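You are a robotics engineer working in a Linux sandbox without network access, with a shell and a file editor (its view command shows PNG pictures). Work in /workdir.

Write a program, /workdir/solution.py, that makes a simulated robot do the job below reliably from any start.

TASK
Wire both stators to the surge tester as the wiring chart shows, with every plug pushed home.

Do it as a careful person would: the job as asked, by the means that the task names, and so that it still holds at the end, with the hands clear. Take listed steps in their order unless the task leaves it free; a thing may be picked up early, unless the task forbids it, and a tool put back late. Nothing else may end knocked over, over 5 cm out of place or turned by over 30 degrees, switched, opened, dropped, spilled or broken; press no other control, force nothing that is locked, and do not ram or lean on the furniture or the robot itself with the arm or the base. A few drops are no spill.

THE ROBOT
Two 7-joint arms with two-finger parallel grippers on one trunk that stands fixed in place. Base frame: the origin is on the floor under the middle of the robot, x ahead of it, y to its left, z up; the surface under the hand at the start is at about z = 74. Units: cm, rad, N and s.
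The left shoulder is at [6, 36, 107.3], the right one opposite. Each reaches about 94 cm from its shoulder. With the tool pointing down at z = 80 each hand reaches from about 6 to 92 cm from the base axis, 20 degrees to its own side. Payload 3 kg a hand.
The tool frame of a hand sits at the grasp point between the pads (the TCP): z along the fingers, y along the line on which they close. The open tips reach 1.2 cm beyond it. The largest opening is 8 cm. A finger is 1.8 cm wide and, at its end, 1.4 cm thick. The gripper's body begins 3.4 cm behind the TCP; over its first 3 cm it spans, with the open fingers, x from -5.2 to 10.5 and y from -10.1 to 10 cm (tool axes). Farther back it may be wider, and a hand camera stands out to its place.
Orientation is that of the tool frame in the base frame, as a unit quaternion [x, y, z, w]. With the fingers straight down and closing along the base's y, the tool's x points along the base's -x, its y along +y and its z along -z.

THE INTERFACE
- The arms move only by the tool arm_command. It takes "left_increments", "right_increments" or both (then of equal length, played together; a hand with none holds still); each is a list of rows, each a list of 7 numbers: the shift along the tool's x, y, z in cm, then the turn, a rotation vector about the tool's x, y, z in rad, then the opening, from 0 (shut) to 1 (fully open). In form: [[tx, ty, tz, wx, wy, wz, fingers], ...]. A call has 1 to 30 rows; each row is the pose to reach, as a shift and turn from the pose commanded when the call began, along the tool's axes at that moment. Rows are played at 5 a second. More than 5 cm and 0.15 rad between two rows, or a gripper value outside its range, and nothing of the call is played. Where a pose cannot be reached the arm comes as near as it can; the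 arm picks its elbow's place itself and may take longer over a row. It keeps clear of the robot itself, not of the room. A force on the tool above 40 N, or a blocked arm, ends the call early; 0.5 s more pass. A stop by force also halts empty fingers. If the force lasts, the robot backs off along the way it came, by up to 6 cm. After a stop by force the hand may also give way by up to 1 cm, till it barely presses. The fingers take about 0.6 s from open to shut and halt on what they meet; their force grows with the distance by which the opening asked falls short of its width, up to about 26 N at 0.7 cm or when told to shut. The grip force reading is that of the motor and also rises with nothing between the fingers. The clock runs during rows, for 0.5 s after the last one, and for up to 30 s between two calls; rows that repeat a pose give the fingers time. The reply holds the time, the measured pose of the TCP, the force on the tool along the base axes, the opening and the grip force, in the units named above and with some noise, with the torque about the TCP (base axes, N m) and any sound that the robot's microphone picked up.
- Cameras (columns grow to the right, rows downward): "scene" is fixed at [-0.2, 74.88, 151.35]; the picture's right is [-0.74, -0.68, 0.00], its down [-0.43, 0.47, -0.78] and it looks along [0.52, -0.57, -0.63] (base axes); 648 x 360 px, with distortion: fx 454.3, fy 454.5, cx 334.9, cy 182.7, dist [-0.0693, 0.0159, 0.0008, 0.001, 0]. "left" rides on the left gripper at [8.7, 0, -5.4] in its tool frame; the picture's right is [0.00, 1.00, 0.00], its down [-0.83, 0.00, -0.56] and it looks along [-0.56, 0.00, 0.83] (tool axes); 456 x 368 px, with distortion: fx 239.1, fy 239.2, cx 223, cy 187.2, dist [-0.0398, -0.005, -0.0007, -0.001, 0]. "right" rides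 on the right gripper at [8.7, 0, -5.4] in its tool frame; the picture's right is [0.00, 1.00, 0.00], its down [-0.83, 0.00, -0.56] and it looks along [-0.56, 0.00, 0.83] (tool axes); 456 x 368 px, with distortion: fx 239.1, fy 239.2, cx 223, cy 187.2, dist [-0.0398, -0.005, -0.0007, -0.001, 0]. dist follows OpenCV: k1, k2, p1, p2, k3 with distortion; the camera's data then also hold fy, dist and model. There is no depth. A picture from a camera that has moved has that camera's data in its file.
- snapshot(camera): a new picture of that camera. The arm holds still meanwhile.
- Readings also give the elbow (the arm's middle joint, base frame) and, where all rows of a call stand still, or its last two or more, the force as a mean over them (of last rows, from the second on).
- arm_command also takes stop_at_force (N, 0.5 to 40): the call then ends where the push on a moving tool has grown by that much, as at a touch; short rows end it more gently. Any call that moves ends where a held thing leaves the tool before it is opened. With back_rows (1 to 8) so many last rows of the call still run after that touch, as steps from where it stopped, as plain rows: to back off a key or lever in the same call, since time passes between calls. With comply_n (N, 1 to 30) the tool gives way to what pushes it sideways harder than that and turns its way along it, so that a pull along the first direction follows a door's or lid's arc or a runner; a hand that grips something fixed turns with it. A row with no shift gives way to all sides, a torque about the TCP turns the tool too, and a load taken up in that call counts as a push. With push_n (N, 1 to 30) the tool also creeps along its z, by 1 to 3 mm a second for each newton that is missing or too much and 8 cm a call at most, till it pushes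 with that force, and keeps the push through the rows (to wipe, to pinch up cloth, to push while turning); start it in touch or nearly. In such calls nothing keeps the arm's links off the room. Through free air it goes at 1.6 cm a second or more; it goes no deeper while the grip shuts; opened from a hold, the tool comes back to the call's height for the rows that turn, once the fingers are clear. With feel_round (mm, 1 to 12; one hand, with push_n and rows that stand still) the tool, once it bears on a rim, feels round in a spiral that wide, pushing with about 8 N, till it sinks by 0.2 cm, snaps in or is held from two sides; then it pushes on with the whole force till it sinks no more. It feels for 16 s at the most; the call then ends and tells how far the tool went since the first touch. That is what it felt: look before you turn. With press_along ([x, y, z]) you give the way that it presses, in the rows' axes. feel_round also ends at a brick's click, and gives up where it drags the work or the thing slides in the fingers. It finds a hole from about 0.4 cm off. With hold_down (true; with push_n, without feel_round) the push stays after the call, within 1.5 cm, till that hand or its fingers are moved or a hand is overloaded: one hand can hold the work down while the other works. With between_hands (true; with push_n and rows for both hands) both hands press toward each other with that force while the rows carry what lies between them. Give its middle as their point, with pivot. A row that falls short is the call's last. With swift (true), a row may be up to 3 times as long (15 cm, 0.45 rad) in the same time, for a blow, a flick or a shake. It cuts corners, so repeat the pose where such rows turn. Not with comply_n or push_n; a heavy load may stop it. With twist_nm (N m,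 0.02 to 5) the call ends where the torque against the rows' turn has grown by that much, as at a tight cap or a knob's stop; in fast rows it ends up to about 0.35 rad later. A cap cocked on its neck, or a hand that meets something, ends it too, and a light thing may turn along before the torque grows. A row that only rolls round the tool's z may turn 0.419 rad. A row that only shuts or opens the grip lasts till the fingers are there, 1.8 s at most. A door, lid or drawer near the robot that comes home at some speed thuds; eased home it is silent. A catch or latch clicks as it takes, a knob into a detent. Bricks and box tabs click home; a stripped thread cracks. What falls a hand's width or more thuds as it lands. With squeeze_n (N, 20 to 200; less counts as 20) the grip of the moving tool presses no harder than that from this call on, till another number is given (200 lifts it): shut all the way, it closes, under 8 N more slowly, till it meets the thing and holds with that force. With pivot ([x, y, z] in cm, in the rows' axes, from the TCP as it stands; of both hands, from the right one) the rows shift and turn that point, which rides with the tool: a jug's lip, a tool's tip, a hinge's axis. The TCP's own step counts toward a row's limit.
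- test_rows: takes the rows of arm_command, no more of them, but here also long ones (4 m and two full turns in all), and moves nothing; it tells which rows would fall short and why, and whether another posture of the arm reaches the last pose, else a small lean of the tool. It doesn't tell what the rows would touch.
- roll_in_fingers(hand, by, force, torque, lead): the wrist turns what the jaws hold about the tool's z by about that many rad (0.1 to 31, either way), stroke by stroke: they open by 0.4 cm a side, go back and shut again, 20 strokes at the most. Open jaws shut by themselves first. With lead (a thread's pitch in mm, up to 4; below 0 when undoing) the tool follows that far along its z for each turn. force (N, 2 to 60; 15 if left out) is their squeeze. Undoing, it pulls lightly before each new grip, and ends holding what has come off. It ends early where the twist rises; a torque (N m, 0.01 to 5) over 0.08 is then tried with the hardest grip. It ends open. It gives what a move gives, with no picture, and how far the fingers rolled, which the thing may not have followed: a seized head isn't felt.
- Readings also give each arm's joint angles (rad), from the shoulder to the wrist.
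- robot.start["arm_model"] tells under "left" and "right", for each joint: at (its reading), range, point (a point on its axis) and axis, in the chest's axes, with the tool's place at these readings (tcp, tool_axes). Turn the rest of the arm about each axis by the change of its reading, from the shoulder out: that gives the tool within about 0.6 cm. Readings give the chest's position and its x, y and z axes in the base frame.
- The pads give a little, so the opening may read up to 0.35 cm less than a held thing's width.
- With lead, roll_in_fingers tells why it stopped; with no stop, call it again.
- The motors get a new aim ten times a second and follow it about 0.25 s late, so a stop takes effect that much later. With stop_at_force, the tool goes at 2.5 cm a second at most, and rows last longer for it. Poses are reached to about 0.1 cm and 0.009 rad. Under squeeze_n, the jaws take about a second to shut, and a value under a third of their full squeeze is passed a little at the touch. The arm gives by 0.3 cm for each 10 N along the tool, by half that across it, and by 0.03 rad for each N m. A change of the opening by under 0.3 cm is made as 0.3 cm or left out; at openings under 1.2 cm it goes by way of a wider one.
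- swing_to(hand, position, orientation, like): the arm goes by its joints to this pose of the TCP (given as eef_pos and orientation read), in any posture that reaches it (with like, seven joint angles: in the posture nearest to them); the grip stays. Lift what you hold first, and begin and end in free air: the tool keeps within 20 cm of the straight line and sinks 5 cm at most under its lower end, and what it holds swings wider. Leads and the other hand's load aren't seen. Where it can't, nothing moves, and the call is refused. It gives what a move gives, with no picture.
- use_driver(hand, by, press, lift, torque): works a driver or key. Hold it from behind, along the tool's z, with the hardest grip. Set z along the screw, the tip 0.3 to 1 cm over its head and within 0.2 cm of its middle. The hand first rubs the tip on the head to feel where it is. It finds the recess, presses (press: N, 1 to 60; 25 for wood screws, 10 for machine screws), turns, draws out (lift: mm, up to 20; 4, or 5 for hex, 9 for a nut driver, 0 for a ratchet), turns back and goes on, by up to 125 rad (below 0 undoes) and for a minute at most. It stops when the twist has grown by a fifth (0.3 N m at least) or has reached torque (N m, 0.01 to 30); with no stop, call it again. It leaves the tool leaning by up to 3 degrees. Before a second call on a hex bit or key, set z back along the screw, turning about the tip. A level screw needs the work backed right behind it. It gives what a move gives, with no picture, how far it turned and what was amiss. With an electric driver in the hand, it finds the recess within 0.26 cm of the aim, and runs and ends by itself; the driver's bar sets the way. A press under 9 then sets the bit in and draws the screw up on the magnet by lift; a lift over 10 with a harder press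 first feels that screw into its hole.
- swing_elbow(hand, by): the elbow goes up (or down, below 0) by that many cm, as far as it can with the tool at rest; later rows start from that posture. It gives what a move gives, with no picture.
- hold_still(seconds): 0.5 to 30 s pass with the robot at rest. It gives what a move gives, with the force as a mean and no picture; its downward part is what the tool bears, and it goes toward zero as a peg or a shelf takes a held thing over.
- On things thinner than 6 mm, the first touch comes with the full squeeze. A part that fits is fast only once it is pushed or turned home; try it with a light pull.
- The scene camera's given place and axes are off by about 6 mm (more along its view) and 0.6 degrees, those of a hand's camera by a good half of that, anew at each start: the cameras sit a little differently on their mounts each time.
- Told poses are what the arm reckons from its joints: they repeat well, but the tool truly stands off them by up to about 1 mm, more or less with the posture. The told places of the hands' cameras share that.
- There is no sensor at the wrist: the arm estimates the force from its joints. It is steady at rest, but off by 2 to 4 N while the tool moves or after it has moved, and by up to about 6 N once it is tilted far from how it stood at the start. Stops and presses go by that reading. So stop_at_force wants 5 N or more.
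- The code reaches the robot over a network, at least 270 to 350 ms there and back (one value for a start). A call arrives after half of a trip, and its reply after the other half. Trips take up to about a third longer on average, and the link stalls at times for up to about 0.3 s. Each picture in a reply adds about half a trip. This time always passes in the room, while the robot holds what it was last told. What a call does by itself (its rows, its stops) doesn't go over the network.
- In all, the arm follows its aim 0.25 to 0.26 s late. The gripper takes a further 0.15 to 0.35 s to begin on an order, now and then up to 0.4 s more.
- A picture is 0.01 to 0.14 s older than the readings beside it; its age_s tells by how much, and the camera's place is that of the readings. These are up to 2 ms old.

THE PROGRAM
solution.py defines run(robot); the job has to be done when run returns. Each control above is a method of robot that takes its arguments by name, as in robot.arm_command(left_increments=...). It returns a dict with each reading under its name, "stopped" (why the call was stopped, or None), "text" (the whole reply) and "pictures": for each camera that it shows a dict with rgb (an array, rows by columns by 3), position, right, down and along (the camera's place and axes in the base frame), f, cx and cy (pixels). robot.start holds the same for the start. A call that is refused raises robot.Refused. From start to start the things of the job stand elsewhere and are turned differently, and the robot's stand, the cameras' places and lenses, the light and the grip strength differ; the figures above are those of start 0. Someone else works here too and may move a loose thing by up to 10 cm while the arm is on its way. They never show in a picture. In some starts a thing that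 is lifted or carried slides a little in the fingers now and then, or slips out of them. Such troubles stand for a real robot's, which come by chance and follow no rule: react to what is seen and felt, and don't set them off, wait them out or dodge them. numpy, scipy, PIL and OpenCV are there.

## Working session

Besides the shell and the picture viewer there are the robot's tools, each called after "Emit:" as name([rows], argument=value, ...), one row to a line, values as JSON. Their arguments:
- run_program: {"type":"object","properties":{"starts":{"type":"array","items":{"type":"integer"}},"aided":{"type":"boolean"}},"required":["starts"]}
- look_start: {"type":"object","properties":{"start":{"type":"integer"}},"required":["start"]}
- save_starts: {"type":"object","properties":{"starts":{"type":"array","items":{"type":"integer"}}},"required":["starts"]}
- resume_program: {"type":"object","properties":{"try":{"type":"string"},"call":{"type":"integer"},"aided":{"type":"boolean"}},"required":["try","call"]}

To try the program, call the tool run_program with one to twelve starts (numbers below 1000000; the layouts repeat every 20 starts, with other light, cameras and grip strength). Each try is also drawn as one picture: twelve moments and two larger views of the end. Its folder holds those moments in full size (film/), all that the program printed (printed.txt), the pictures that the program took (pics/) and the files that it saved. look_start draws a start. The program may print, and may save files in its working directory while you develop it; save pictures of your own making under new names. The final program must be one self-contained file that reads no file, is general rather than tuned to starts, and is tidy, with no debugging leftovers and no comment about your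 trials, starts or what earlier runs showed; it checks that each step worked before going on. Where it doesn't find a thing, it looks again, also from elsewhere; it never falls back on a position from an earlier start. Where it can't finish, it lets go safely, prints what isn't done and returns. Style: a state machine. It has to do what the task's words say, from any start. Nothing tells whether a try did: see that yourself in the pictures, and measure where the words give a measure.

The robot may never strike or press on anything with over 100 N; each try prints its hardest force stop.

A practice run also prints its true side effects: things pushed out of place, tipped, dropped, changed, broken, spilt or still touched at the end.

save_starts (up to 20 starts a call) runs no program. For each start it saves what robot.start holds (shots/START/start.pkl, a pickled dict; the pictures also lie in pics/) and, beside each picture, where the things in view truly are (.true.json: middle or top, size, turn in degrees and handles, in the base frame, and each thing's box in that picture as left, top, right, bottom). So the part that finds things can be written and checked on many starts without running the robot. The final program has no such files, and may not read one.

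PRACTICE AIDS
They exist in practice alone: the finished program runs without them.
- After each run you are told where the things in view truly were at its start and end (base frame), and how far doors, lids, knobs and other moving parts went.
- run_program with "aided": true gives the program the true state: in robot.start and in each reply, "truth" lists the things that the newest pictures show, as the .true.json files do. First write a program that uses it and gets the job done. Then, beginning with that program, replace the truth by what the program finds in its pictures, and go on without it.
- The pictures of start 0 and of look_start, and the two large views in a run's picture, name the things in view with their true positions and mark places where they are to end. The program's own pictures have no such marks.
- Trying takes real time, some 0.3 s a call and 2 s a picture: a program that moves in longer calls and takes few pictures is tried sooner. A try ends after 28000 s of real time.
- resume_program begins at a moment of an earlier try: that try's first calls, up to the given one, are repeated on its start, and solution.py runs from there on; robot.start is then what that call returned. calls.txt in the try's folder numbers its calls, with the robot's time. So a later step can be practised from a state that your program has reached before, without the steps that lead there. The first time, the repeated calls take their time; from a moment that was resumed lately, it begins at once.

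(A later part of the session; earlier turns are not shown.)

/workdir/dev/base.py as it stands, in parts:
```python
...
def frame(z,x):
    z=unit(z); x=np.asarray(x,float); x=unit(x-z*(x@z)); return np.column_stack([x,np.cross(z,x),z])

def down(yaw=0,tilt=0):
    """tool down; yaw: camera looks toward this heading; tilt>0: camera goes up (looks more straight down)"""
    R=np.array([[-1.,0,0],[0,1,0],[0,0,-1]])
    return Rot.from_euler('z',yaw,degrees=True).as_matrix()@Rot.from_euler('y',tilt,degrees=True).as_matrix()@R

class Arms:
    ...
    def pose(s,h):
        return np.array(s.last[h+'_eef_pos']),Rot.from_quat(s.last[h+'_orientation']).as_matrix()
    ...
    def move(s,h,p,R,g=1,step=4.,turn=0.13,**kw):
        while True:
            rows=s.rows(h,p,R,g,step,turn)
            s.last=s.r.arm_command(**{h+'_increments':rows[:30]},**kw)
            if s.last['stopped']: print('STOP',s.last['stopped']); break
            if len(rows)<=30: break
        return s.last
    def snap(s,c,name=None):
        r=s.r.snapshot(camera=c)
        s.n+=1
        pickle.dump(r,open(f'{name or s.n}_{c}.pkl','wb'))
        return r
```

Emit:
run_program(starts=[0], aided=true)

```text
start 0: the program ran to its end; ended at 25 s after 21 calls; force stops 0; side effects: none; picture: runs/002_start0/film.png
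truly, at the start (base frame, cm): red test lead middle [33.2, 33.9, 74.3]; red plug middle [36.8, 22.9, 74.6], turned 128.0 degrees; red plug middle [40.3, 24.7, 74.6], turned 133.0 degrees; red test lead middle [56.0, -35.0, 74.3]; red plug middle [54.0, -23.6, 74.6], turned 92.0 degrees; red plug middle [58.1, -23.6, 74.6], turned 93.0 degrees; yellow test lead middle [49.2, -39.1, 74.3]; yellow plug middle [46.7, -27.8, 74.6], turned 154.0 degrees; yellow plug middle [49.7, -27.5, 74.6], turned 97.0 degrees; yellow test lead middle [63.1, 32.5, 74.3]; yellow plug middle [61.3, 21.0, 74.6], turned 96.0 degrees; yellow plug middle [65.3, 21.1, 74.6], turned 88.0 degrees; blue test lead middle [72.8, -32.7, 74.3]; blue plug middle [68.2, -22.0, 74.6], turned 97.0 degrees; blue plug middle [72.1, -21.1, 74.6], turned 108.0 degrees; blue test lead middle [47.6, 33.0, 74.3]
truly, at the end (base frame, cm): red test lead middle [33.2, 33.9, 74.3]; red plug middle [36.8, 22.9, 74.6], turned 128.0 degrees; red plug middle [40.3, 24.7, 74.6], turned 133.0 degrees; red test lead middle [56.0, -35.0, 74.3]; red plug middle [54.0, -23.6, 74.6], turned 92.0 degrees; red plug middle [58.1, -23.6, 74.6], turned 93.0 degrees; yellow test lead middle [49.2, -39.1, 74.3]; yellow plug middle [46.7, -27.8, 74.6], turned 154.0 degrees; yellow plug middle [49.7, -27.5, 74.6], turned 97.0 degrees; yellow test lead middle [63.1, 32.5, 74.3]; yellow plug middle [61.3, 21.0, 74.6], turned 96.0 degrees; yellow plug middle [65.3, 21.1, 74.6], turned 88.0 degrees; blue test lead middle [72.8, -32.7, 74.3]; blue plug middle [68.2, -22.0, 74.6], turned 97.0 degrees; blue plug middle [72.1, -21.1, 74.6], turned 108.0 degrees; blue test lead middle [47.6, 33.0, 74.3]
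49.7, -27.5, 74.6], 'size': [1.2, 1.2, 5.8], 'yaw': 97.0, 'tilt': 90, 'foot_top_z': [74.0, 75.2]}, {'name': 'yellow test lead', 'centre': [63.1, 32.5, 74.3], 'corners': [[65.3, 23.8, 74.6], [64.1, 39.8, 74.2], [61.6, 39.9, 74.2], [61.3, 23.7, 74.6]], 'top_z': 74.6}, {'name': 'yellow plug', 'centre': [61.3, 21.0, 74.6], 'size': [1.2, 1.2, 5.8], 'yaw': 96.0, 'tilt': 90, 'foot_top_z': [74.0, 75.2]}, {'name': 'yellow plug', 'centre': [65.3, 21.1, 74.6], 'size': [1.2, 1.2, 5.8], 'yaw': 88.0, 'tilt': 90, 'foot_top_z': [74.0, 75.2]}, {'name': 'blue test lead', 'centre': [72.8, -32.7, 74.3], 'corners': [[75.8, -39.7, 74.2], [72.7, -23.7, 74.6], [68.8, -24.6, 74.6], [72.9, -39.7, 74.2]], 'top_z': 74.6}, {'name': 'blue plug', 'centre': [68.2, -22.0, 74.6], 'size': [1.2, 1.2, 5.8], 'yaw': 97.0, 'tilt': 90, 'foot_top_z': [74.0, 75.2]}, {'name': 'blue plug', 'centre': [72.1, -21.1, 74.6], 'size': [1.2, 1.2, 5.8], 'yaw': 108.0, 'tilt': 90, 'foot_top_z': [74.0, 75.2]}, {'name': 'blue test lead', 'centre': [47.6, 33.0, 74.3], 'corners': [[49.9, 24.3, 74.6], [48.8, 40.3, 74.2], [45.9, 40.6, 74.2], [45.9, 24.2, 74.6]], 'top_z': 74.6}]
1.60420823097229 t: 1.7
left_eef_pos: [45.0, 35.04, 108.0]
left_orientation: [-0.002, 0.956, 0.001, -0.292]
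left_contact_force: [-1.5, 3.4, 0.4]
left_ft_torque: [-0.26, 0.0, 0.37]
left_gripper_width: 8.0
left_grip_force: 0.0
left_joint angles: [-0.152, -0.098, 0.166, 2.121, 0.021, 1.71, 0.009]
left_elbow: [11.21, 35.4, 139.5]
right_eef_pos: [64.59, -1.79, 105.76]
right_orientation: [0.0, 1.0, 0.0, 0.001]
right_contact_force: [-0.1, 0.1, -0.4]
right_ft_torque: [0.0, 0.12, 0.09]
right_gripper_width: 8.0
right_grip_force: 0.1
right_joint angles: [0.452, 0.415, 0.093, 1.534, -0.04, 1.192, 0.552]
right_elbow: [23.89, -26.51, 132.9]
left joints allow a turn about the tool's z of: [3.665, -2.094]
chest position: [-0.02, 0.02, 107.3]
chest axes: [[1.0, 0.0, 0.0001], [0.0, 1.0, -0.0001], [-0.0001, 0.0001, 1.0]] dict_keys([]) dict_keys(['stopped', 'text', 't', 'left_eef_pos', 'left_orientation', 'left_contact_force', 'left_ft_torque', 'left_gripper_width', 'left_grip_force', 'left_joint angles', 'left_elbow', 'right_eef_pos', 'right_orientation', 'right_contact_force', 'right_ft_torque', 'right_gripper_width', 'right_grip_force', 'right_joint angles', 'right_elbow', "left joints allow a turn about the tool's z of", 'chest position', 'chest axes', 'truth', 'pictures'])
taken dict_keys(['stopped', 'text', 'taken', 'truth', 'pictures'])
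24.972275018692017
```

```bash
cd /workdir; ls -R runs/002_start0 | head -70; cat runs/002_start0/calls.txt | cut -c1-200 | head -30; head -c 300 runs/002_start0/printed.txt; python3 -c "
from PIL import Image
import glob
fs=sorted(glob.glob('runs/002_start0/pics/*.png'))
print(fs)
"
```

```text
runs/002_start0:
10_scene.pkl
1_right.pkl
2_left.pkl
3_right.pkl
4_right.pkl
5_right.pkl
6_right.pkl
7_right.pkl
8_right.pkl
9_right.pkl
calls.txt
film
film.png
pics
printed.txt
solution.py

runs/002_start0/film:
00_0s.png
01_0s.png
02_6s.png
03_6s.png
04_12s.png
05_12s.png
06_19s.png
07_19s.png
08_23s.png
09_23s.png
10_25s.png
11_25s.png

runs/002_start0/pics:
000_left.json
000_left.png
000_right.json
000_right.png
000_scene.json
000_scene.png
003_right.json
003_right.png
004_left.json
004_left.png
007_right.json
007_right.png
009_right.json
009_right.png
011_right.json
011_right.png
014_right.json
014_right.png
016_right.json
016_right.png
020_right.json
020_right.png
022_right.json
022_right.png
023_scene.json
023_scene.png
1 1.7 s arm_command
2 3.5 s arm_command
3 3.8 s snapshot
4 4.2 s snapshot
5 6.0 s arm_command
6 6.2 s snapshot
7 7.8 s arm_command
8 8.1 s snapshot
9 9.9 s arm_command
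10 10.2 s snapshot
11 11.7 s arm_command
12 12.0 s snapshot
13 14.8 s arm_command
14 15.1 s snapshot
15 18.6 s arm_command
16 20.2 s arm_command
17 20.5 s snapshot
18 21.9 s arm_command
19 22.1 s snapshot
20 22.7 s snapshot
21 24.6 s arm_command
['Refused', 'start']
[{'name': 'red test lead', 'centre': [33.2, 33.9, 74.3], 'corners': [[39.1, 27.1, 74.6], [30.9, 41.1, 74.2], [28.3, 39.8, 74.2], [35.5, 25.2, 74.6]], 'top_z': 74.6}, {'name': 'red plug', 'centre': [36.8, 22.9, 74.6], 'size': [1.2, 1.2, 5.8], 'yaw': 128.0, 'tilt': 90, 'foot_top_z['runs/002_start0/pics/000_left.png', 'runs/002_start0/pics/000_right.png', 'runs/002_start0/pics/000_scene.png', 'runs/002_start0/pics/003_right.png', 'runs/002_start0/pics/004_left.png', 'runs/002_start0/pics/007_right.png', 'runs/002_start0/pics/009_right.png', 'runs/002_start0/pics/011_right.png', 'runs/002_start0/pics/014_right.png', 'runs/002_start0/pics/016_right.png', 'runs/002_start0/pics/020_right.png', 'runs/002_start0/pics/022_right.png', 'runs/002_start0/pics/023_scene.png']
```

View /workdir/runs/002_start0/film.png

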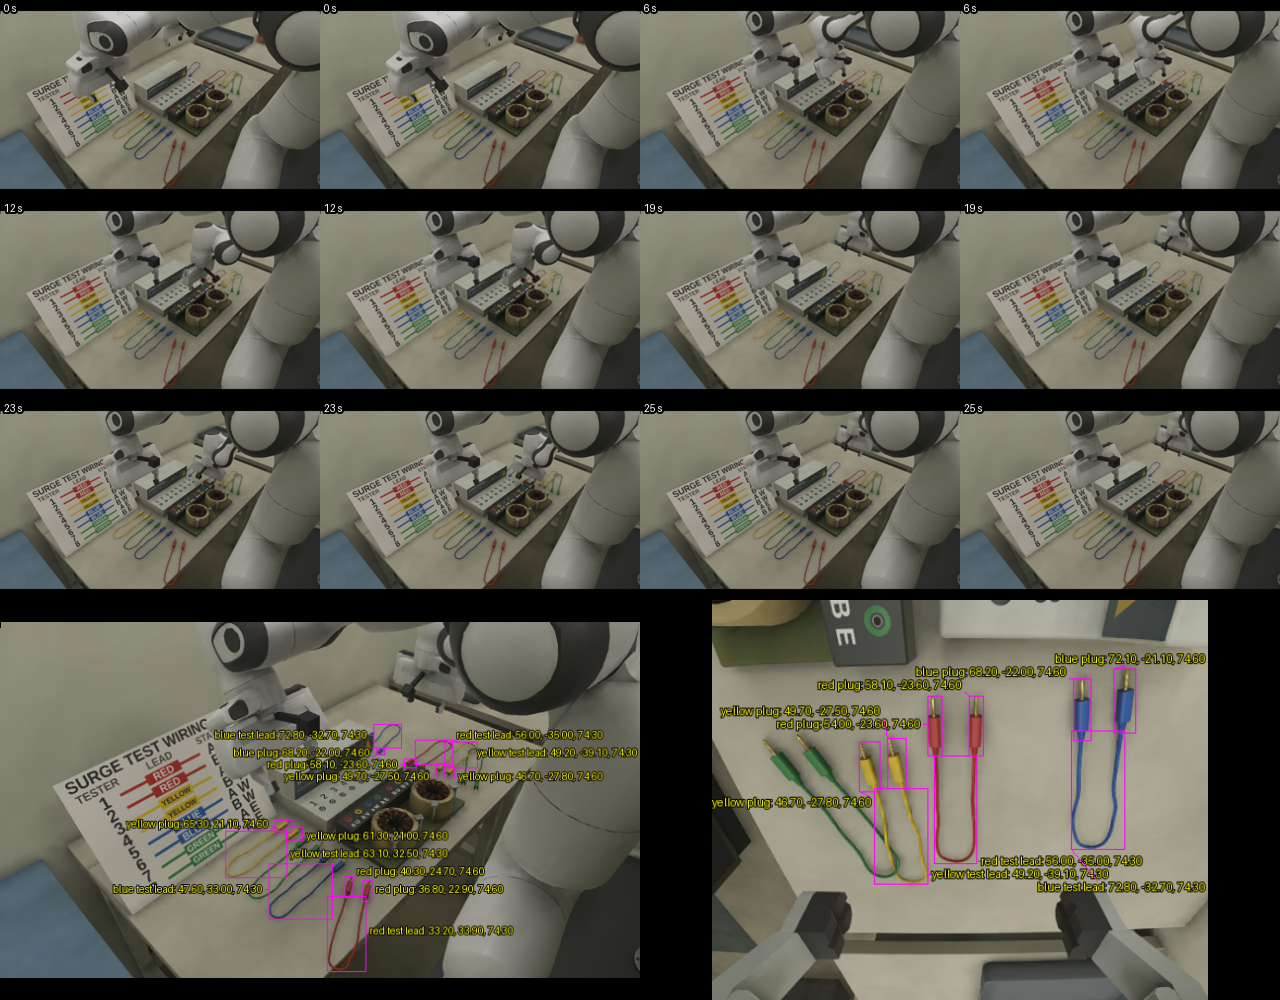

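```bash
cd /workdir; cat > dev/mont.py <<'EOF'
import sys
from PIL import Image, ImageDraw
def mont(fs,out,cols=3,scale=1.0):
    ims=[Image.open(f).convert('RGB') for f in fs]
    ims=[i.resize((int(i.width*scale),int(i.height*scale)),Image.LANCZOS) for i in ims]
    w=max(i.width for i in ims);h=max(i.height for i in ims)
    rows=(len(ims)+cols-1)//cols
    im=Image.new('RGB',(w*cols,h*rows))
    for k,i in enumerate(ims):
        ImageDraw.Draw(i).text((3,3),fs[k].split('/')[-1],fill=(255,0,255))
        im.paste(i,((k%cols)*w,(k//cols)*h))
    im.save(out)
if __name__=='__main__':
    mont(sys.argv[4:],sys.argv[1],int(sys.argv[2]),float(sys.argv[3]))
EOF
P=runs/002_start0/pics; python3 dev/mont.py /tmp/a.png 2 1.6 $P/003_right.png $P/007_right.png $P/009_right.png $P/014_right.png;  python3 dev/mont.py /tmp/b.png 2 1.6 $P/004_left.png $P/016_right.png $P/020_right.png $P/022_right.png
```

```text
(no output)
```

View /tmp/a.png

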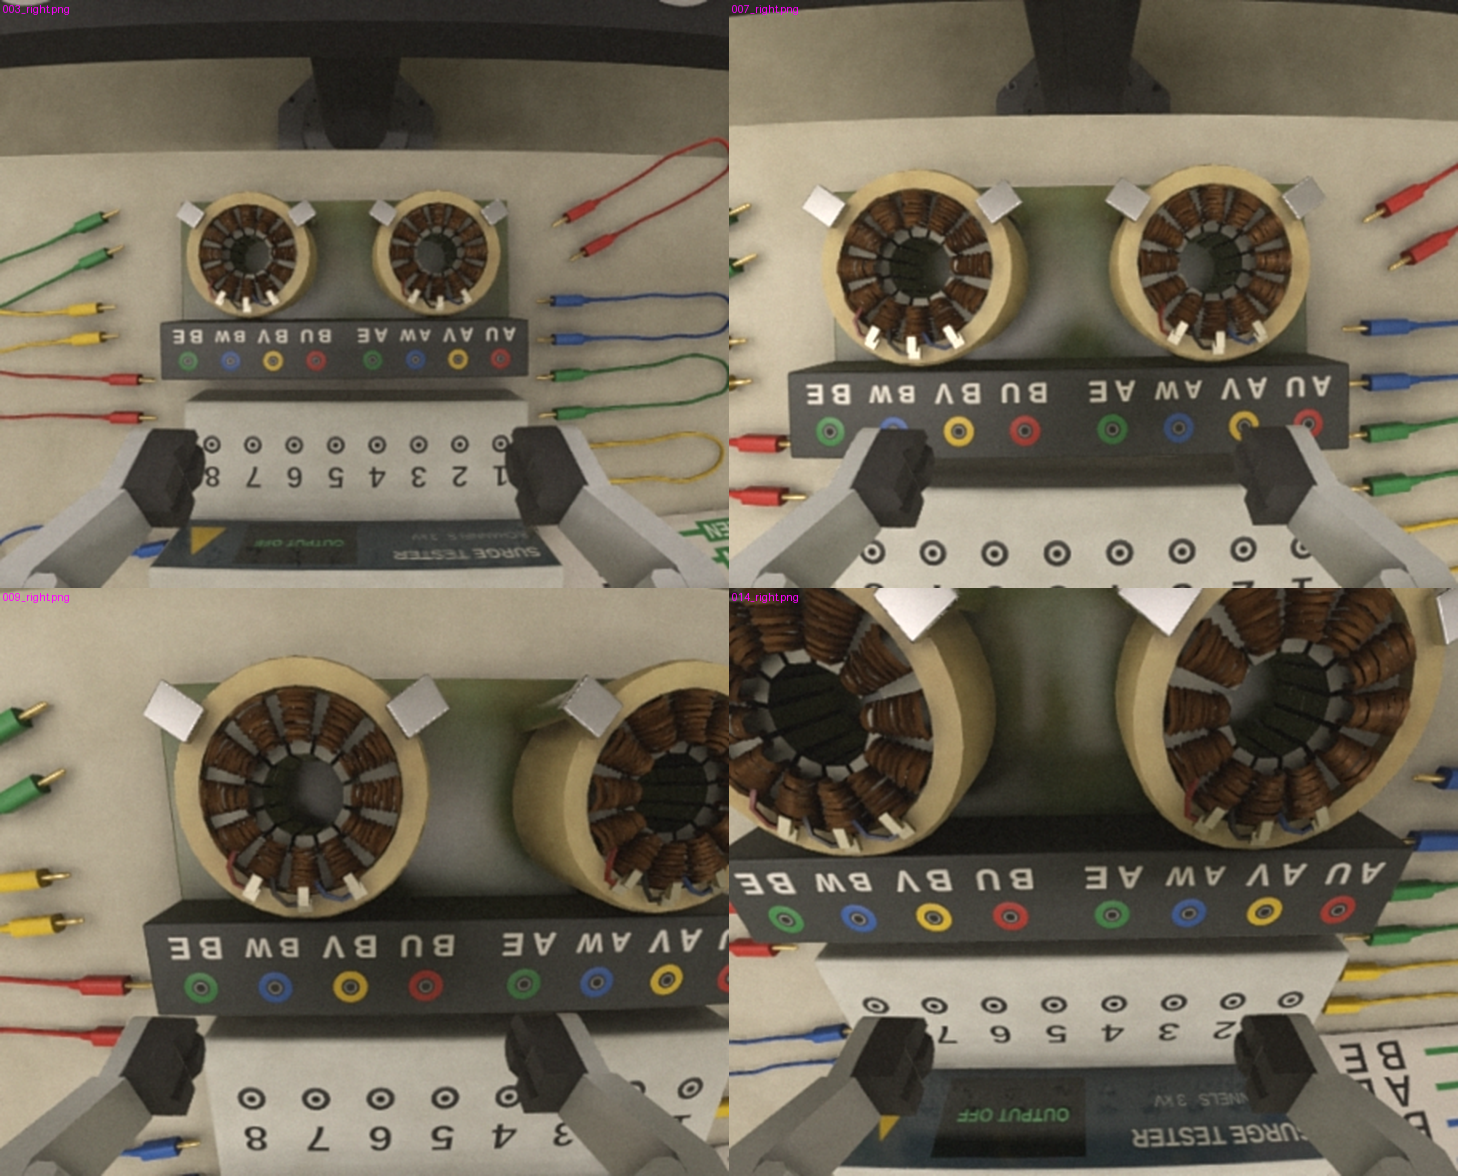

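View /tmp/b.png

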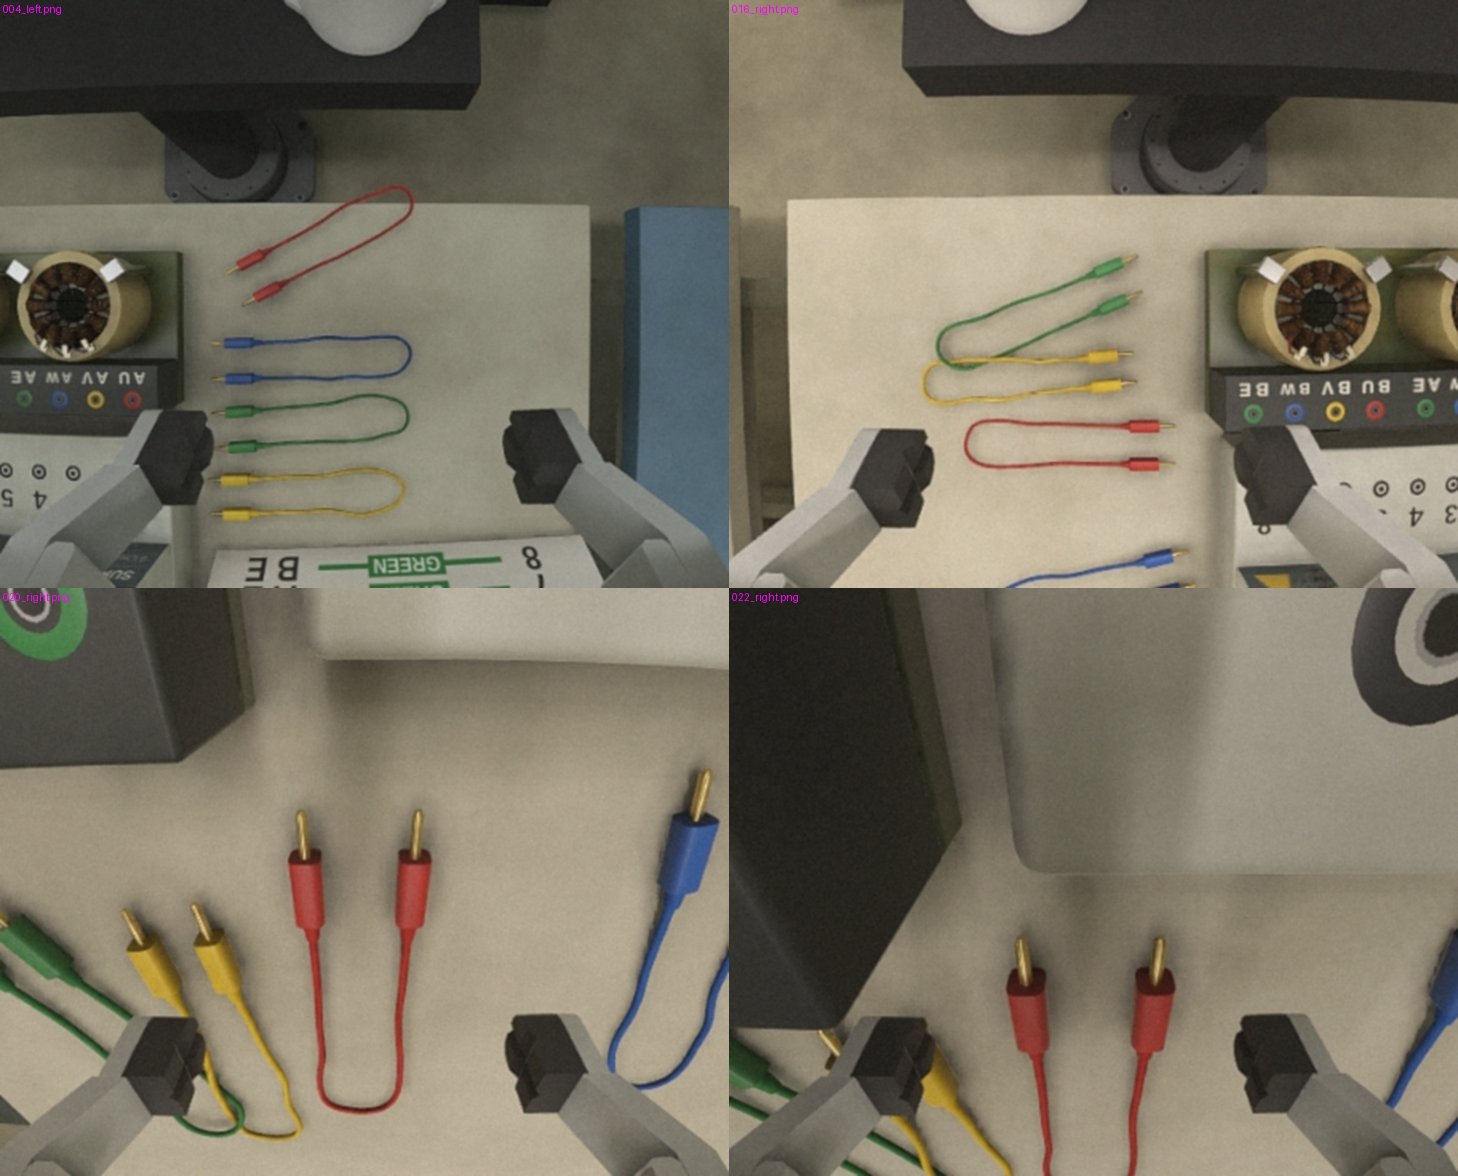

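```bash
cd /workdir; cat > dev/cam.py <<'EOF'
import numpy as np, cv2, json
from PIL import Image
class Cam:
    def __init__(s,d):
        s.p=np.array(d['position'],float)
        R=np.column_stack([d['right'],d['down'],d['along']]); u,_,vt=np.linalg.svd(R); s.R=u@vt
        s.K=np.array([[d['f'],0,d['cx']],[0,d.get('fy',d['f']),d['cy']],[0,0,1.]]); s.dist=np.array(d.get('dist',[0]*5),float)
        s.rgb=d.get('rgb')
    def proj(s,P):
        P=np.asarray(P,float); Q=((P.reshape(-1,3)-s.p)@s.R)
        uv=cv2.projectPoints(Q,np.zeros(3),np.zeros(3),s.K,s.dist)[0].reshape(-1,2)
        return uv.reshape(P.shape[:-1]+(2,))
    def ray(s,uv):
        uv=np.asarray(uv,float)
        n=cv2.undistortPoints(uv.reshape(-1,1,2),s.K,s.dist).reshape(-1,2)
        d=np.c_[n,np.ones(len(n))]@s.R.T
        return (d/np.linalg.norm(d,axis=1)[:,None]).reshape(uv.shape[:-1]+(3,))
    def onz(s,uv,z):
        d=s.ray(uv); return s.p+d*((z-s.p[2])/d[...,2])[...,None]
def load(base):
    base=base[:-4] if base.endswith('.png') else base
    d=json.load(open(base+'.json')); d['rgb']=np.array(Image.open(base+'.png').convert('RGB')); return Cam(d)
def tri(obs):
    A=np.zeros((3,3));b=np.zeros(3)
    for c,uv in obs:
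        d=c.ray(uv);M=np.eye(3)-np.outer(d,d);A+=M;b+=M@c.p
    P=np.linalg.solve(A,b)
    return P.round(2),[np.linalg.norm(c.proj(P)-uv).round(1) for c,uv in obs]
def ortho(c,z,x0,x1,y0,y1,s=20):
    """top view, x up, y left"""
    xs=x1-np.arange(int((x1-x0)*s))/s; ys=y1-np.arange(int((y1-y0)*s))/s
    X,Y=np.meshgrid(xs,ys,indexing='ij')
    uv=c.proj(np.stack([X,Y,np.full_like(X,z)],-1)).astype(np.float32)
    return cv2.remap(c.rgb,uv[...,0],uv[...,1],cv2.INTER_CUBIC)
EOF
cat > /tmp/t.py <<'EOF'
import sys; sys.path.insert(0,'dev')
from cam import *
P='runs/002_start0/pics/'
a,b,c,d=[load(P+n) for n in ['003_right','007_right','009_right','014_right']]
e,f,g,h=[load(P+n) for n in ['004_left','016_right','020_right','022_right']]
def A(x,y): return np.array([(x%729+.5)/1.6-.5,(y%588+.5)/1.6-.5])
print('BE',tri([(a,A(188,360)),(b,A(830,431)),(c,A(201,988)),(d,A(785,919)),(f,A(1253,413))]))
print('BU',tri([(a,A(316,360)),(b,A(1025,430)),(c,A(426,986)),(d,A(1010,916)),(f,A(1375,410))]))
print('AE',tri([(a,A(372,359)),(b,A(1112,429)),(c,A(524,984)),(d,A(1112,914)),(f,A(1425,408))]))
print('AU',tri([(a,A(500,358)),(b,A(1308,424)),(d,A(1338,910))]))
print('T8',tri([(a,A(212,444)),(b,A(872,552)),(c,A(251,1098)),(d,A(875,1005))]))
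print('T5',tri([(a,A(335,444)),(b,A(1057,553)),(c,A(444,1098)),(d,A(1054,1004))]))
print('T1',tri([(a,A(500,443)),(c,A(690,1087)),(d,A(1290,1000))]))
print('block corner front B',tri([(a,A(161,323)),(b,A(789,373)),(c,A(145,925))]))
print('block corner back B',tri([(a,A(162,379)),(b,A(791,457)),(c,A(158,1013))]))
print('block corner front A',tri([(a,A(528,320)),(b,A(1348,364)),(d,A(1412,852))]))
print('tester deck front 8',tri([(a,A(186,402)),(c,A(209,1022)),(d,A(817,957))]))
print('tester deck front 1',tri([(a,A(527,400)),(d,A(1347,952))]))
print('clamp',tri([(a,A(302,213)),(b,A(999,203)),(c,A(417,706))]))
print('terminal',tri([(a,A(246,302)),(b,A(913,347)),(c,A(303,900)),(d,A(842,838))]))
print('base corner',tri([(b,A(838,192)),(c,A(162,690))]))
print('tester OUTPUT O',tri([(a,A(342,542)),(d,A(1063,1114))]))
print('tester S',tri([(a,A(535,551)),(d,A(1330,1133))]))
print(a.onz(A(152,568),85),a.onz(A(152,568),86),a.onz(A(152,568),87),a.onz(A(180,521),79.5))
print('pin tip',tri([(g,A(417,811)),(h,A(1160,938)),(f,A(1174,464))]))
print('stator B',[a.onz(A(x,y),83.5).round(1) for x,y in [(187,255),(310,255),(248,192),(248,317)]])
im=np.vstack([ortho(g,74.6,51,61,-30,-19,60)[:, :], ortho(h,74.6,51,61,-30,-19,60)])
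Image.fromarray(im).save('/tmp/a.png')
EOF
python3 /tmp/t.py
```

```text
BE (array([ 51.3 , -15.02,  80.6 ]), [np.float64(0.4), np.float64(1.7), np.float64(0.4), np.float64(2.3), np.float64(0.7)])
BU (array([51.2 , -3.6 , 80.56]), [np.float64(0.5), np.float64(1.2), np.float64(0.3), np.float64(1.7), np.float64(0.6)])
AE (array([51.14,  1.4 , 80.53]), [np.float64(0.2), np.float64(1.5), np.float64(0.5), np.float64(1.3), np.float64(0.6)])
AU (array([51.12, 12.93, 80.35]), [np.float64(0.5), np.float64(1.2), np.float64(1.3)])
T8 (array([ 59.34, -13.42,  79.41]), [np.float64(0.7), np.float64(1.4), np.float64(0.2), np.float64(1.7)])
T5 (array([59.26, -1.93, 79.41]), [np.float64(0.4), np.float64(1.1), np.float64(0.4), np.float64(0.8)])
T1 (array([59.09, 13.37, 79.45]), [np.float64(0.4), np.float64(0.7), np.float64(0.2)])
block corner front B (array([ 48.1 , -17.59,  80.31]), [np.float64(0.3), np.float64(0.6), np.float64(0.5)])
block corner back B (array([ 53.16, -17.66,  80.2 ]), [np.float64(0.8), np.float64(1.1), np.float64(1.0)])
block corner front A (array([47.7 , 15.39, 80.34]), [np.float64(0.1), np.float64(0.4), np.float64(0.5)])
tester deck front 8 (array([ 55.33, -16.02,  78.62]), [np.float64(2.1), np.float64(6.7), np.float64(3.9)])
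tester deck front 1 (array([55.26, 15.96, 79.04]), [np.float64(0.2), np.float64(0.3)])
clamp (array([38.54, -4.71, 81.81]), [np.float64(0.2), np.float64(1.4), np.float64(2.3)])
terminal (array([46.22, -9.45, 81.92]), [np.float64(0.6), np.float64(2.1), np.float64(1.1), np.float64(3.8)])
base corner (array([ 36.2 , -17.68,  75.6 ]), [np.float64(0.4), np.float64(0.5)])
tester OUTPUT O (array([66.2 , -1.32, 82.95]), [np.float64(1.3), np.float64(1.7)])
tester S (array([65.52, 14.87, 85.04]), [np.float64(5.4), np.float64(7.1)])
[ 67.37601349 -16.21784814  85.        ] [ 66.64004304 -15.66694981  86.        ] [ 65.90407258 -15.11605147  87.        ] [ 66.68371676 -16.40903721  79.5       ]
pin tip (array([ 58.07, -20.75,  75.06]), [np.float64(2.7), np.float64(0.8), np.float64(1.1)])
stator B [array([ 42.4, -13.8,  83.5]), array([42.3, -3.8, 83.5]), array([37.2, -8.8, 83.5]), array([47.3, -8.8, 83.5])]
```

View /tmp/a.png

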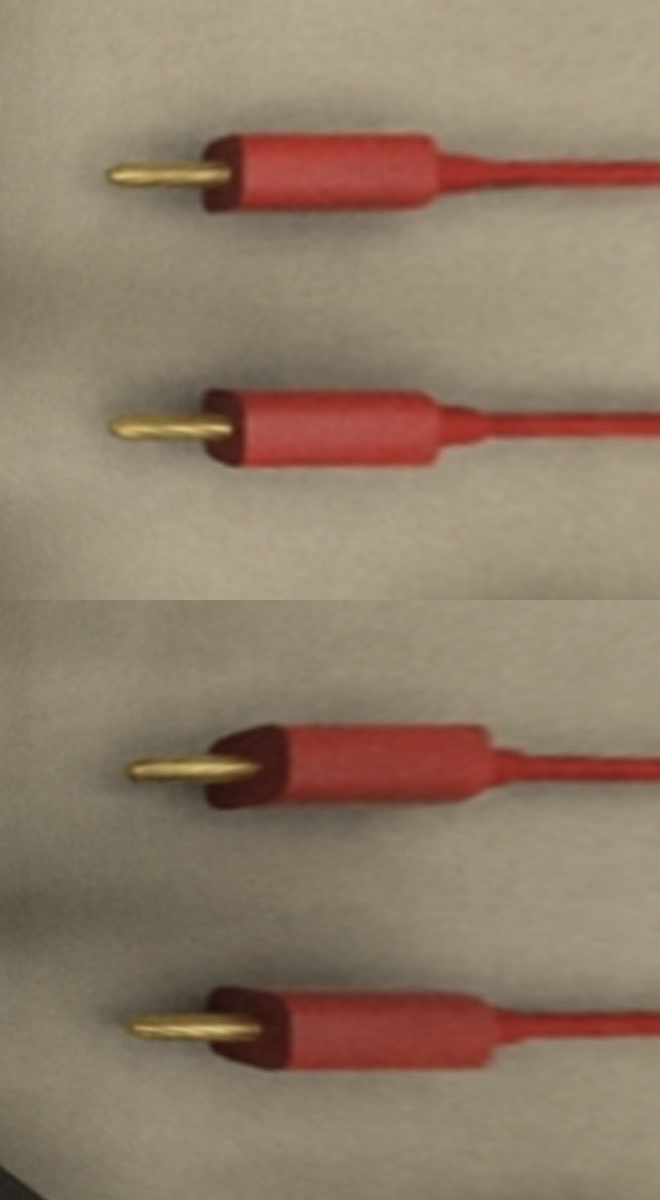

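```bash
cd /workdir; cat dev/base.py > solution.py; cat >> solution.py <<'EOF'

def show(r,h):
    print(h,r['t'],r[h+'_eef_pos'],r[h+'_contact_force'],r[h+'_gripper_width'],r[h+'_grip_force'],r[h+'_joint angles'],r['stopped'])
def run(robot):
    A=Arms(robot)
    t=time.time()
    R=down(90,0)
    show(A.move('right',[58.1,-24.7,95],R,0.3),'right')
    show(A.move('right',[58.1,-24.7,78],R,0.3),'right'); A.snap('right')
    show(A.move('right',[58.1,-24.7,74.8],R,0.3,step=0.3,stop_at_force=6),'right'); 
    p,_=A.pose('right')
    show(A.move('right',[58.1,-24.7,p[2]+0.25],R,0.3),'right'); A.snap('right')
    p,_=A.pose('right')
    show(A.move('right',p,R,0.0),'right'); A.snap('right')
    show(A.move('right',[58.1,-24.7,95],R,0.0,step=2),'right'); A.snap('right')
    show(A.move('right',[55,-10,105],down(0,0),0.0,step=2),'right'); A.snap('right')
    # left camera looks along -y at the right hand
    show(A.move('left',[55,20,110],down(-90,-55),1),'left'); A.snap('left');A.snap('scene')
    show(A.move('left',[55,12,112],down(-90,-55),1),'left'); A.snap('left')
    show(A.move('left',[55,20,112],down(-90,-55),1),'left')
    show(A.move('right',[55,-5,105],down(90,0),0.0,step=2),'right'); A.snap('left')
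    for name,Rl in [('headon camera down',down(-90,-90)),('headon cam side',frame([0,-1,0],[-1,0,0])),('from 30 below',down(-90,-120))]:
        rows=A.rows('left',[55,15,104.3],Rl,0.3)
        print(name,robot.test_rows(left_increments=rows)['text'])
    Rl=frame([0,-1,0],[-1,0,0])
    show(A.move('left',[55,15,104.3],Rl,0.3),'left'); A.snap('left')
    rows=A.rows('left',[55,-3,104.3],Rl,0.3,step=1)
    print(robot.test_rows(left_increments=rows)['text'])
    A.snap('scene');A.snap('right')
    print(time.time()-t)
EOF
```

```text
(no output)
```

Emit:
run_program(starts=[0])

```text
start 0: the program ran to its end; ended at 37 s after 28 calls; force stops 0; side effects: surge plug1b is still touched; picture: runs/003_start0/film.png
truly, at the start (base frame, cm): red test lead middle [33.2, 33.9, 74.3]; red plug middle [36.8, 22.9, 74.6], turned 128.0 degrees; red plug middle [40.3, 24.7, 74.6], turned 133.0 degrees; red test lead middle [56.0, -35.0, 74.3]; red plug middle [54.0, -23.6, 74.6], turned 92.0 degrees; red plug middle [58.1, -23.6, 74.6], turned 93.0 degrees; yellow test lead middle [49.2, -39.1, 74.3]; yellow plug middle [46.7, -27.8, 74.6], turned 154.0 degrees; yellow plug middle [49.7, -27.5, 74.6], turned 97.0 degrees; yellow test lead middle [63.1, 32.5, 74.3]; yellow plug middle [61.3, 21.0, 74.6], turned 96.0 degrees; yellow plug middle [65.3, 21.1, 74.6], turned 88.0 degrees; blue test lead middle [72.8, -32.7, 74.3]; blue plug middle [68.2, -22.0, 74.6], turned 97.0 degrees; blue plug middle [72.1, -21.1, 74.6], turned 108.0 degrees; blue test lead middle [47.6, 33.0, 74.3]
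truly, at the end (base frame, cm): red test lead middle [33.2, 33.9, 74.3]; red plug middle [36.8, 22.9, 74.6], turned 128.0 degrees; red plug middle [40.3, 24.7, 74.6], turned 133.0 degrees; red test lead middle [55.0, -16.6, 93.9]; red plug middle [54.1, -19.0, 76.7], turned -23.0 degrees; red plug middle [55.0, -4.0, 104.1], turned 153.0 degrees; yellow test lead middle [49.2, -39.1, 74.3]; yellow plug middle [46.7, -27.8, 74.6], turned 154.0 degrees; yellow plug middle [49.7, -27.5, 74.6], turned 97.0 degrees; yellow test lead middle [63.1, 32.5, 74.3]; yellow plug middle [61.3, 21.0, 74.6], turned 96.0 degrees; yellow plug middle [65.3, 21.1, 74.6], turned 88.0 degrees; blue test lead middle [72.8, -32.7, 74.3]; blue plug middle [68.2, -22.0, 74.6], turned 97.0 degrees; blue test lead middle [47.6, 33.0, 74.3]; blue plug middle [45.9, 21.5, 74.6], turned 83.0 degrees
right 3.3 [58.04, -24.65, 94.99] [1.8, 1.8, 1.3] 2.42 0.1 [0.084, 0.119, 0.133, 2.262, -0.023, 0.757, -1.344] None
right 5.1 [58.08, -24.72, 77.96] [0.9, 1.0, 0.9] 2.42 0.0 [0.108, 0.503, 0.093, 2.248, -0.11, 0.405, -1.272] None
STOP stopped in row 11 (right hand): the force on the tool changed by as much as was asked; the commanded pose now lies on the row's line, as far along as the tool got
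right 8.7 [58.14, -24.75, 75.28] [-0.2, 1.5, 1.3] 2.42 0.2 [0.115, 0.572, 0.08, 2.232, -0.129, 0.34, -1.265] stopped in row 11 (right hand): the force on the tool changed by as much as was asked; the commanded pose now lies on the row's line, as far along as the tool got
right 9.7 [58.05, -24.66, 75.48] [0.0, 1.1, 0.2] 2.42 0.1 [0.117, 0.565, 0.08, 2.236, -0.129, 0.342, -1.264] None
right 11.6 [58.06, -24.66, 75.48] [0.1, 1.0, 0.5] 1.09 26.5 [0.117, 0.565, 0.08, 2.236, -0.129, 0.342, -1.264] None
right 14.8 [58.1, -24.79, 95.01] [0.3, 1.7, -1.7] 1.09 25.8 [0.052, 0.12, 0.161, 2.258, -0.026, 0.766, -1.339] None
right 18.6 [55.01, -10.05, 105.11] [1.5, -0.9, -0.7] 1.09 25.3 [0.244, 0.04, 0.243, 2.075, -0.002, 1.025, 0.482] None
left 22.6 [54.94, 20.02, 110.0] [1.2, 2.3, 0.8] 8.0 0.1 [0.25, -0.117, -0.208, 2.276, 1.042, 1.199, -2.053] None
left 24.9 [55.08, 11.94, 112.04] [0.8, 2.1, 0.0] 8.0 0.0 [0.328, -0.106, -0.11, 2.227, 1.098, 1.1, -1.925] None
left 26.9 [54.96, 20.08, 111.98] [0.2, 1.6, 0.0] 8.0 0.1 [0.241, -0.136, -0.204, 2.25, 1.019, 1.232, -2.012] None
right 30.4 [54.98, -5.02, 104.98] [2.5, -1.1, -0.5] 1.09 26.2 [0.244, 0.12, 0.332, 1.979, -0.051, 1.051, -0.965] None
headon camera down every row is in reach
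headon cam side every row is in reach
from 30 below every row is in reach
left 35.2 [55.03, 14.99, 104.28] [1.2, 3.4, -1.9] 2.46 0.1 [0.194, 0.188, -0.194, 2.307, 1.599, 1.6, -0.925] None
every row is in reach
54.73056364059448
```

```bash
cd /workdir; P=runs/003_start0/pics; ls $P/*.png | tr '\n' ' '; python3 dev/mont.py /tmp/a.png 3 1.1 $(ls $P/*_right.png | tail -n +2);  python3 dev/mont.py /tmp/b.png 2 1.2 $(ls $P/*_left.png | tail -n +2) $(ls $P/*_scene.png | tail -n +2)
```

```text
runs/003_start0/pics/000_left.png runs/003_start0/pics/000_right.png runs/003_start0/pics/000_scene.png runs/003_start0/pics/004_right.png runs/003_start0/pics/007_right.png runs/003_start0/pics/010_right.png runs/003_start0/pics/012_right.png runs/003_start0/pics/015_right.png runs/003_start0/pics/017_left.png runs/003_start0/pics/018_scene.png runs/003_start0/pics/020_left.png runs/003_start0/pics/024_left.png runs/003_start0/pics/029_left.png runs/003_start0/pics/032_scene.png runs/003_start0/pics/033_right.png 
```

View /tmp/a.png

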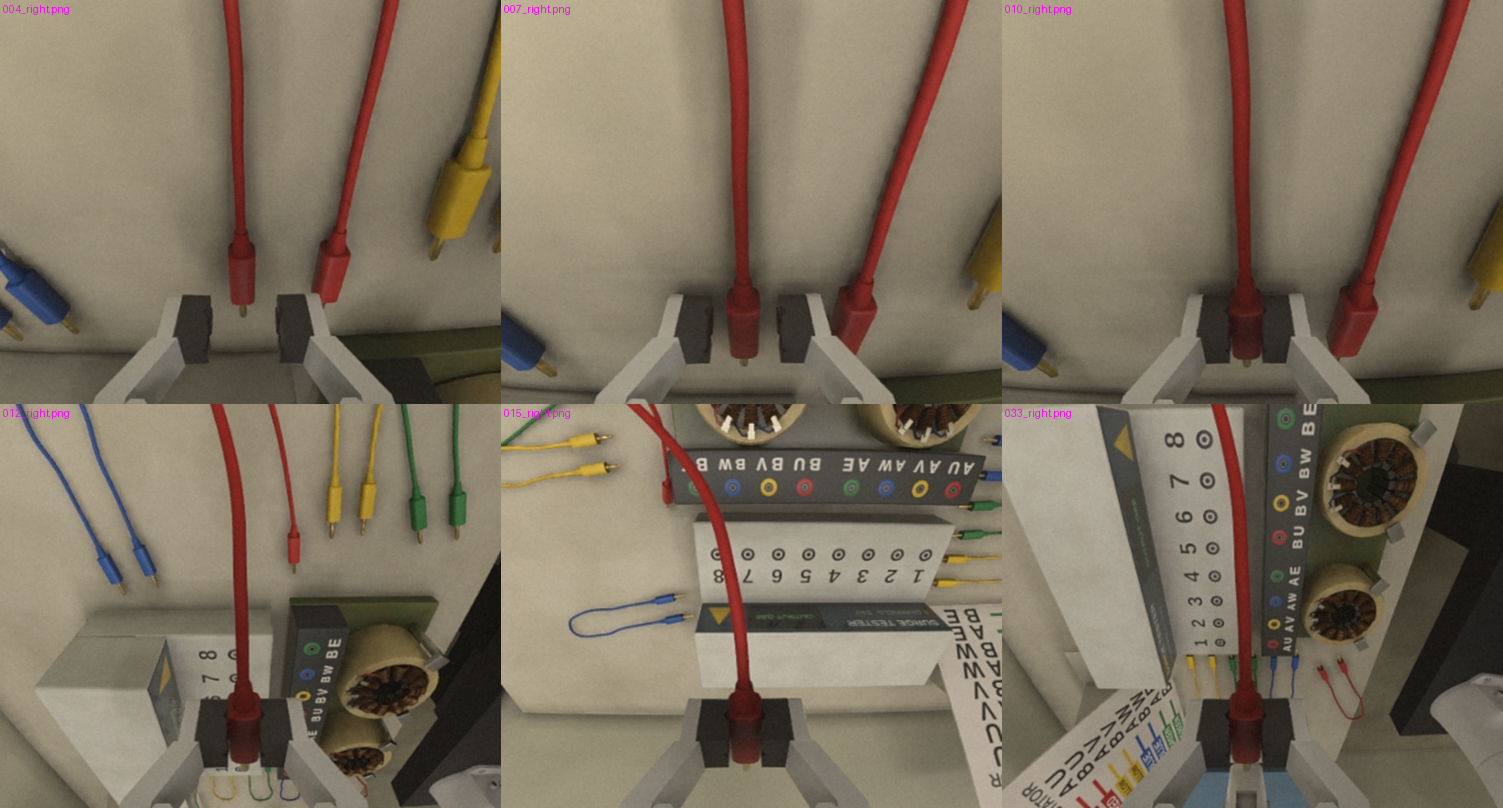

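View /tmp/b.png

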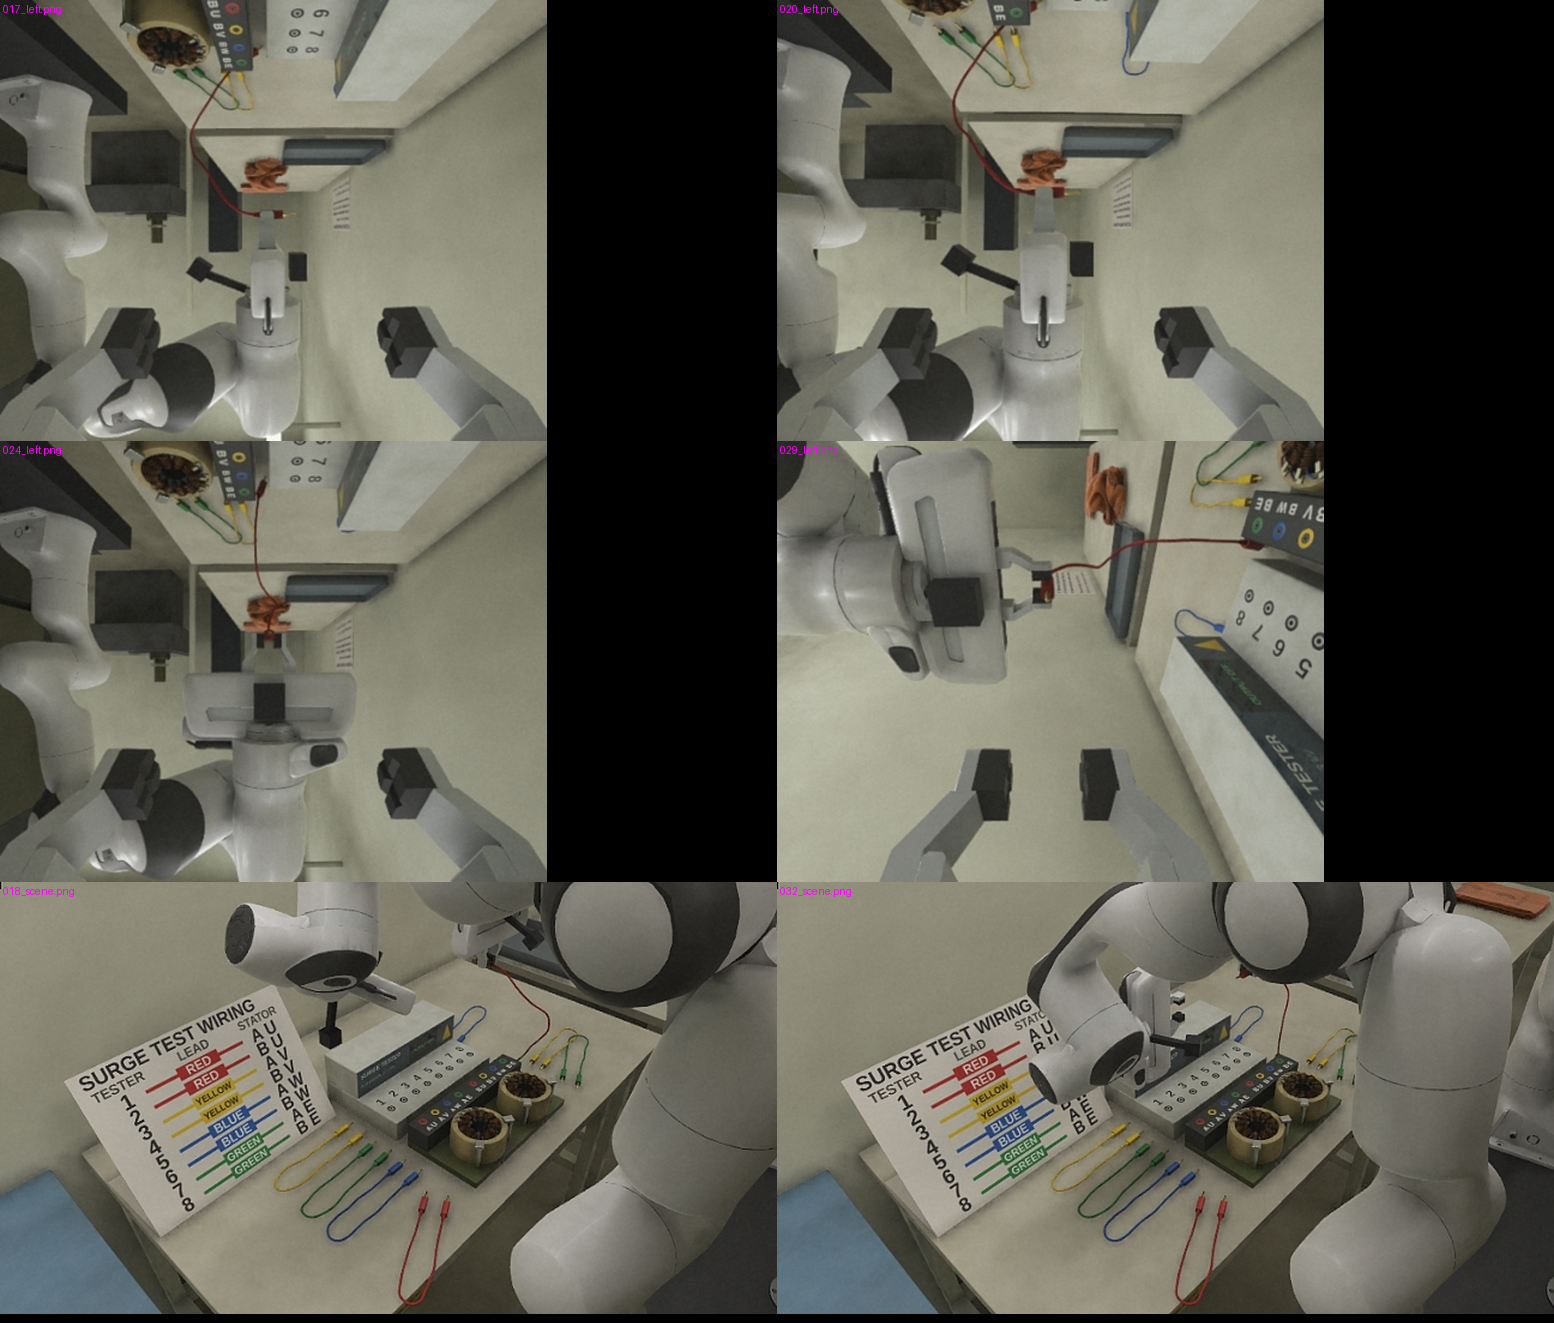

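```bash
cd /workdir; cat > /tmp/t.py <<'EOF'
import sys; sys.path.insert(0,'dev')
from cam import *
from PIL import ImageDraw
c=load('runs/003_start0/pics/020_left')
def plane(c,o,u,v,ur,vr,s=30):
    us=np.arange(ur[0],ur[1],1/s); vs=np.arange(vr[0],vr[1],1/s)
    U,V=np.meshgrid(us,vs)
    P=np.array(o)+U[...,None]*np.array(u)+V[...,None]*np.array(v)
    uv=c.proj(P).astype(np.float32)
    im=Image.fromarray(cv2.remap(c.rgb,uv[...,0],uv[...,1],cv2.INTER_CUBIC)); d=ImageDraw.Draw(im)
    for k in range(ur[0],ur[1],2):
        for j in range(vr[0],vr[1],2):
            x,y=(k-ur[0])*s,(j-vr[0])*s; d.ellipse([x-1,y-1,x+1,y+1],fill=(255,0,255))
        d.text(((k-ur[0])*s,0),str(k),fill=(255,255,0))
    for j in range(vr[0],vr[1],2): d.text((0,(j-vr[0])*s),str(j),fill=(255,255,0))
    return np.array(im)
a=plane(c,[55.01,-10.05,105.11],[-1,0,0],[0,0,-1],(-10,14),(-24,6))
c=load('runs/003_start0/pics/029_left')
b=plane(c,[54.98,-5.02,104.98],[-1,0,0],[0,0,-1],(-12,12),(-24,6))
Image.fromarray(np.hstack([a,b])).save('/tmp/a.png')
EOF
python3 /tmp/t.py
```

```text
(no output)
```

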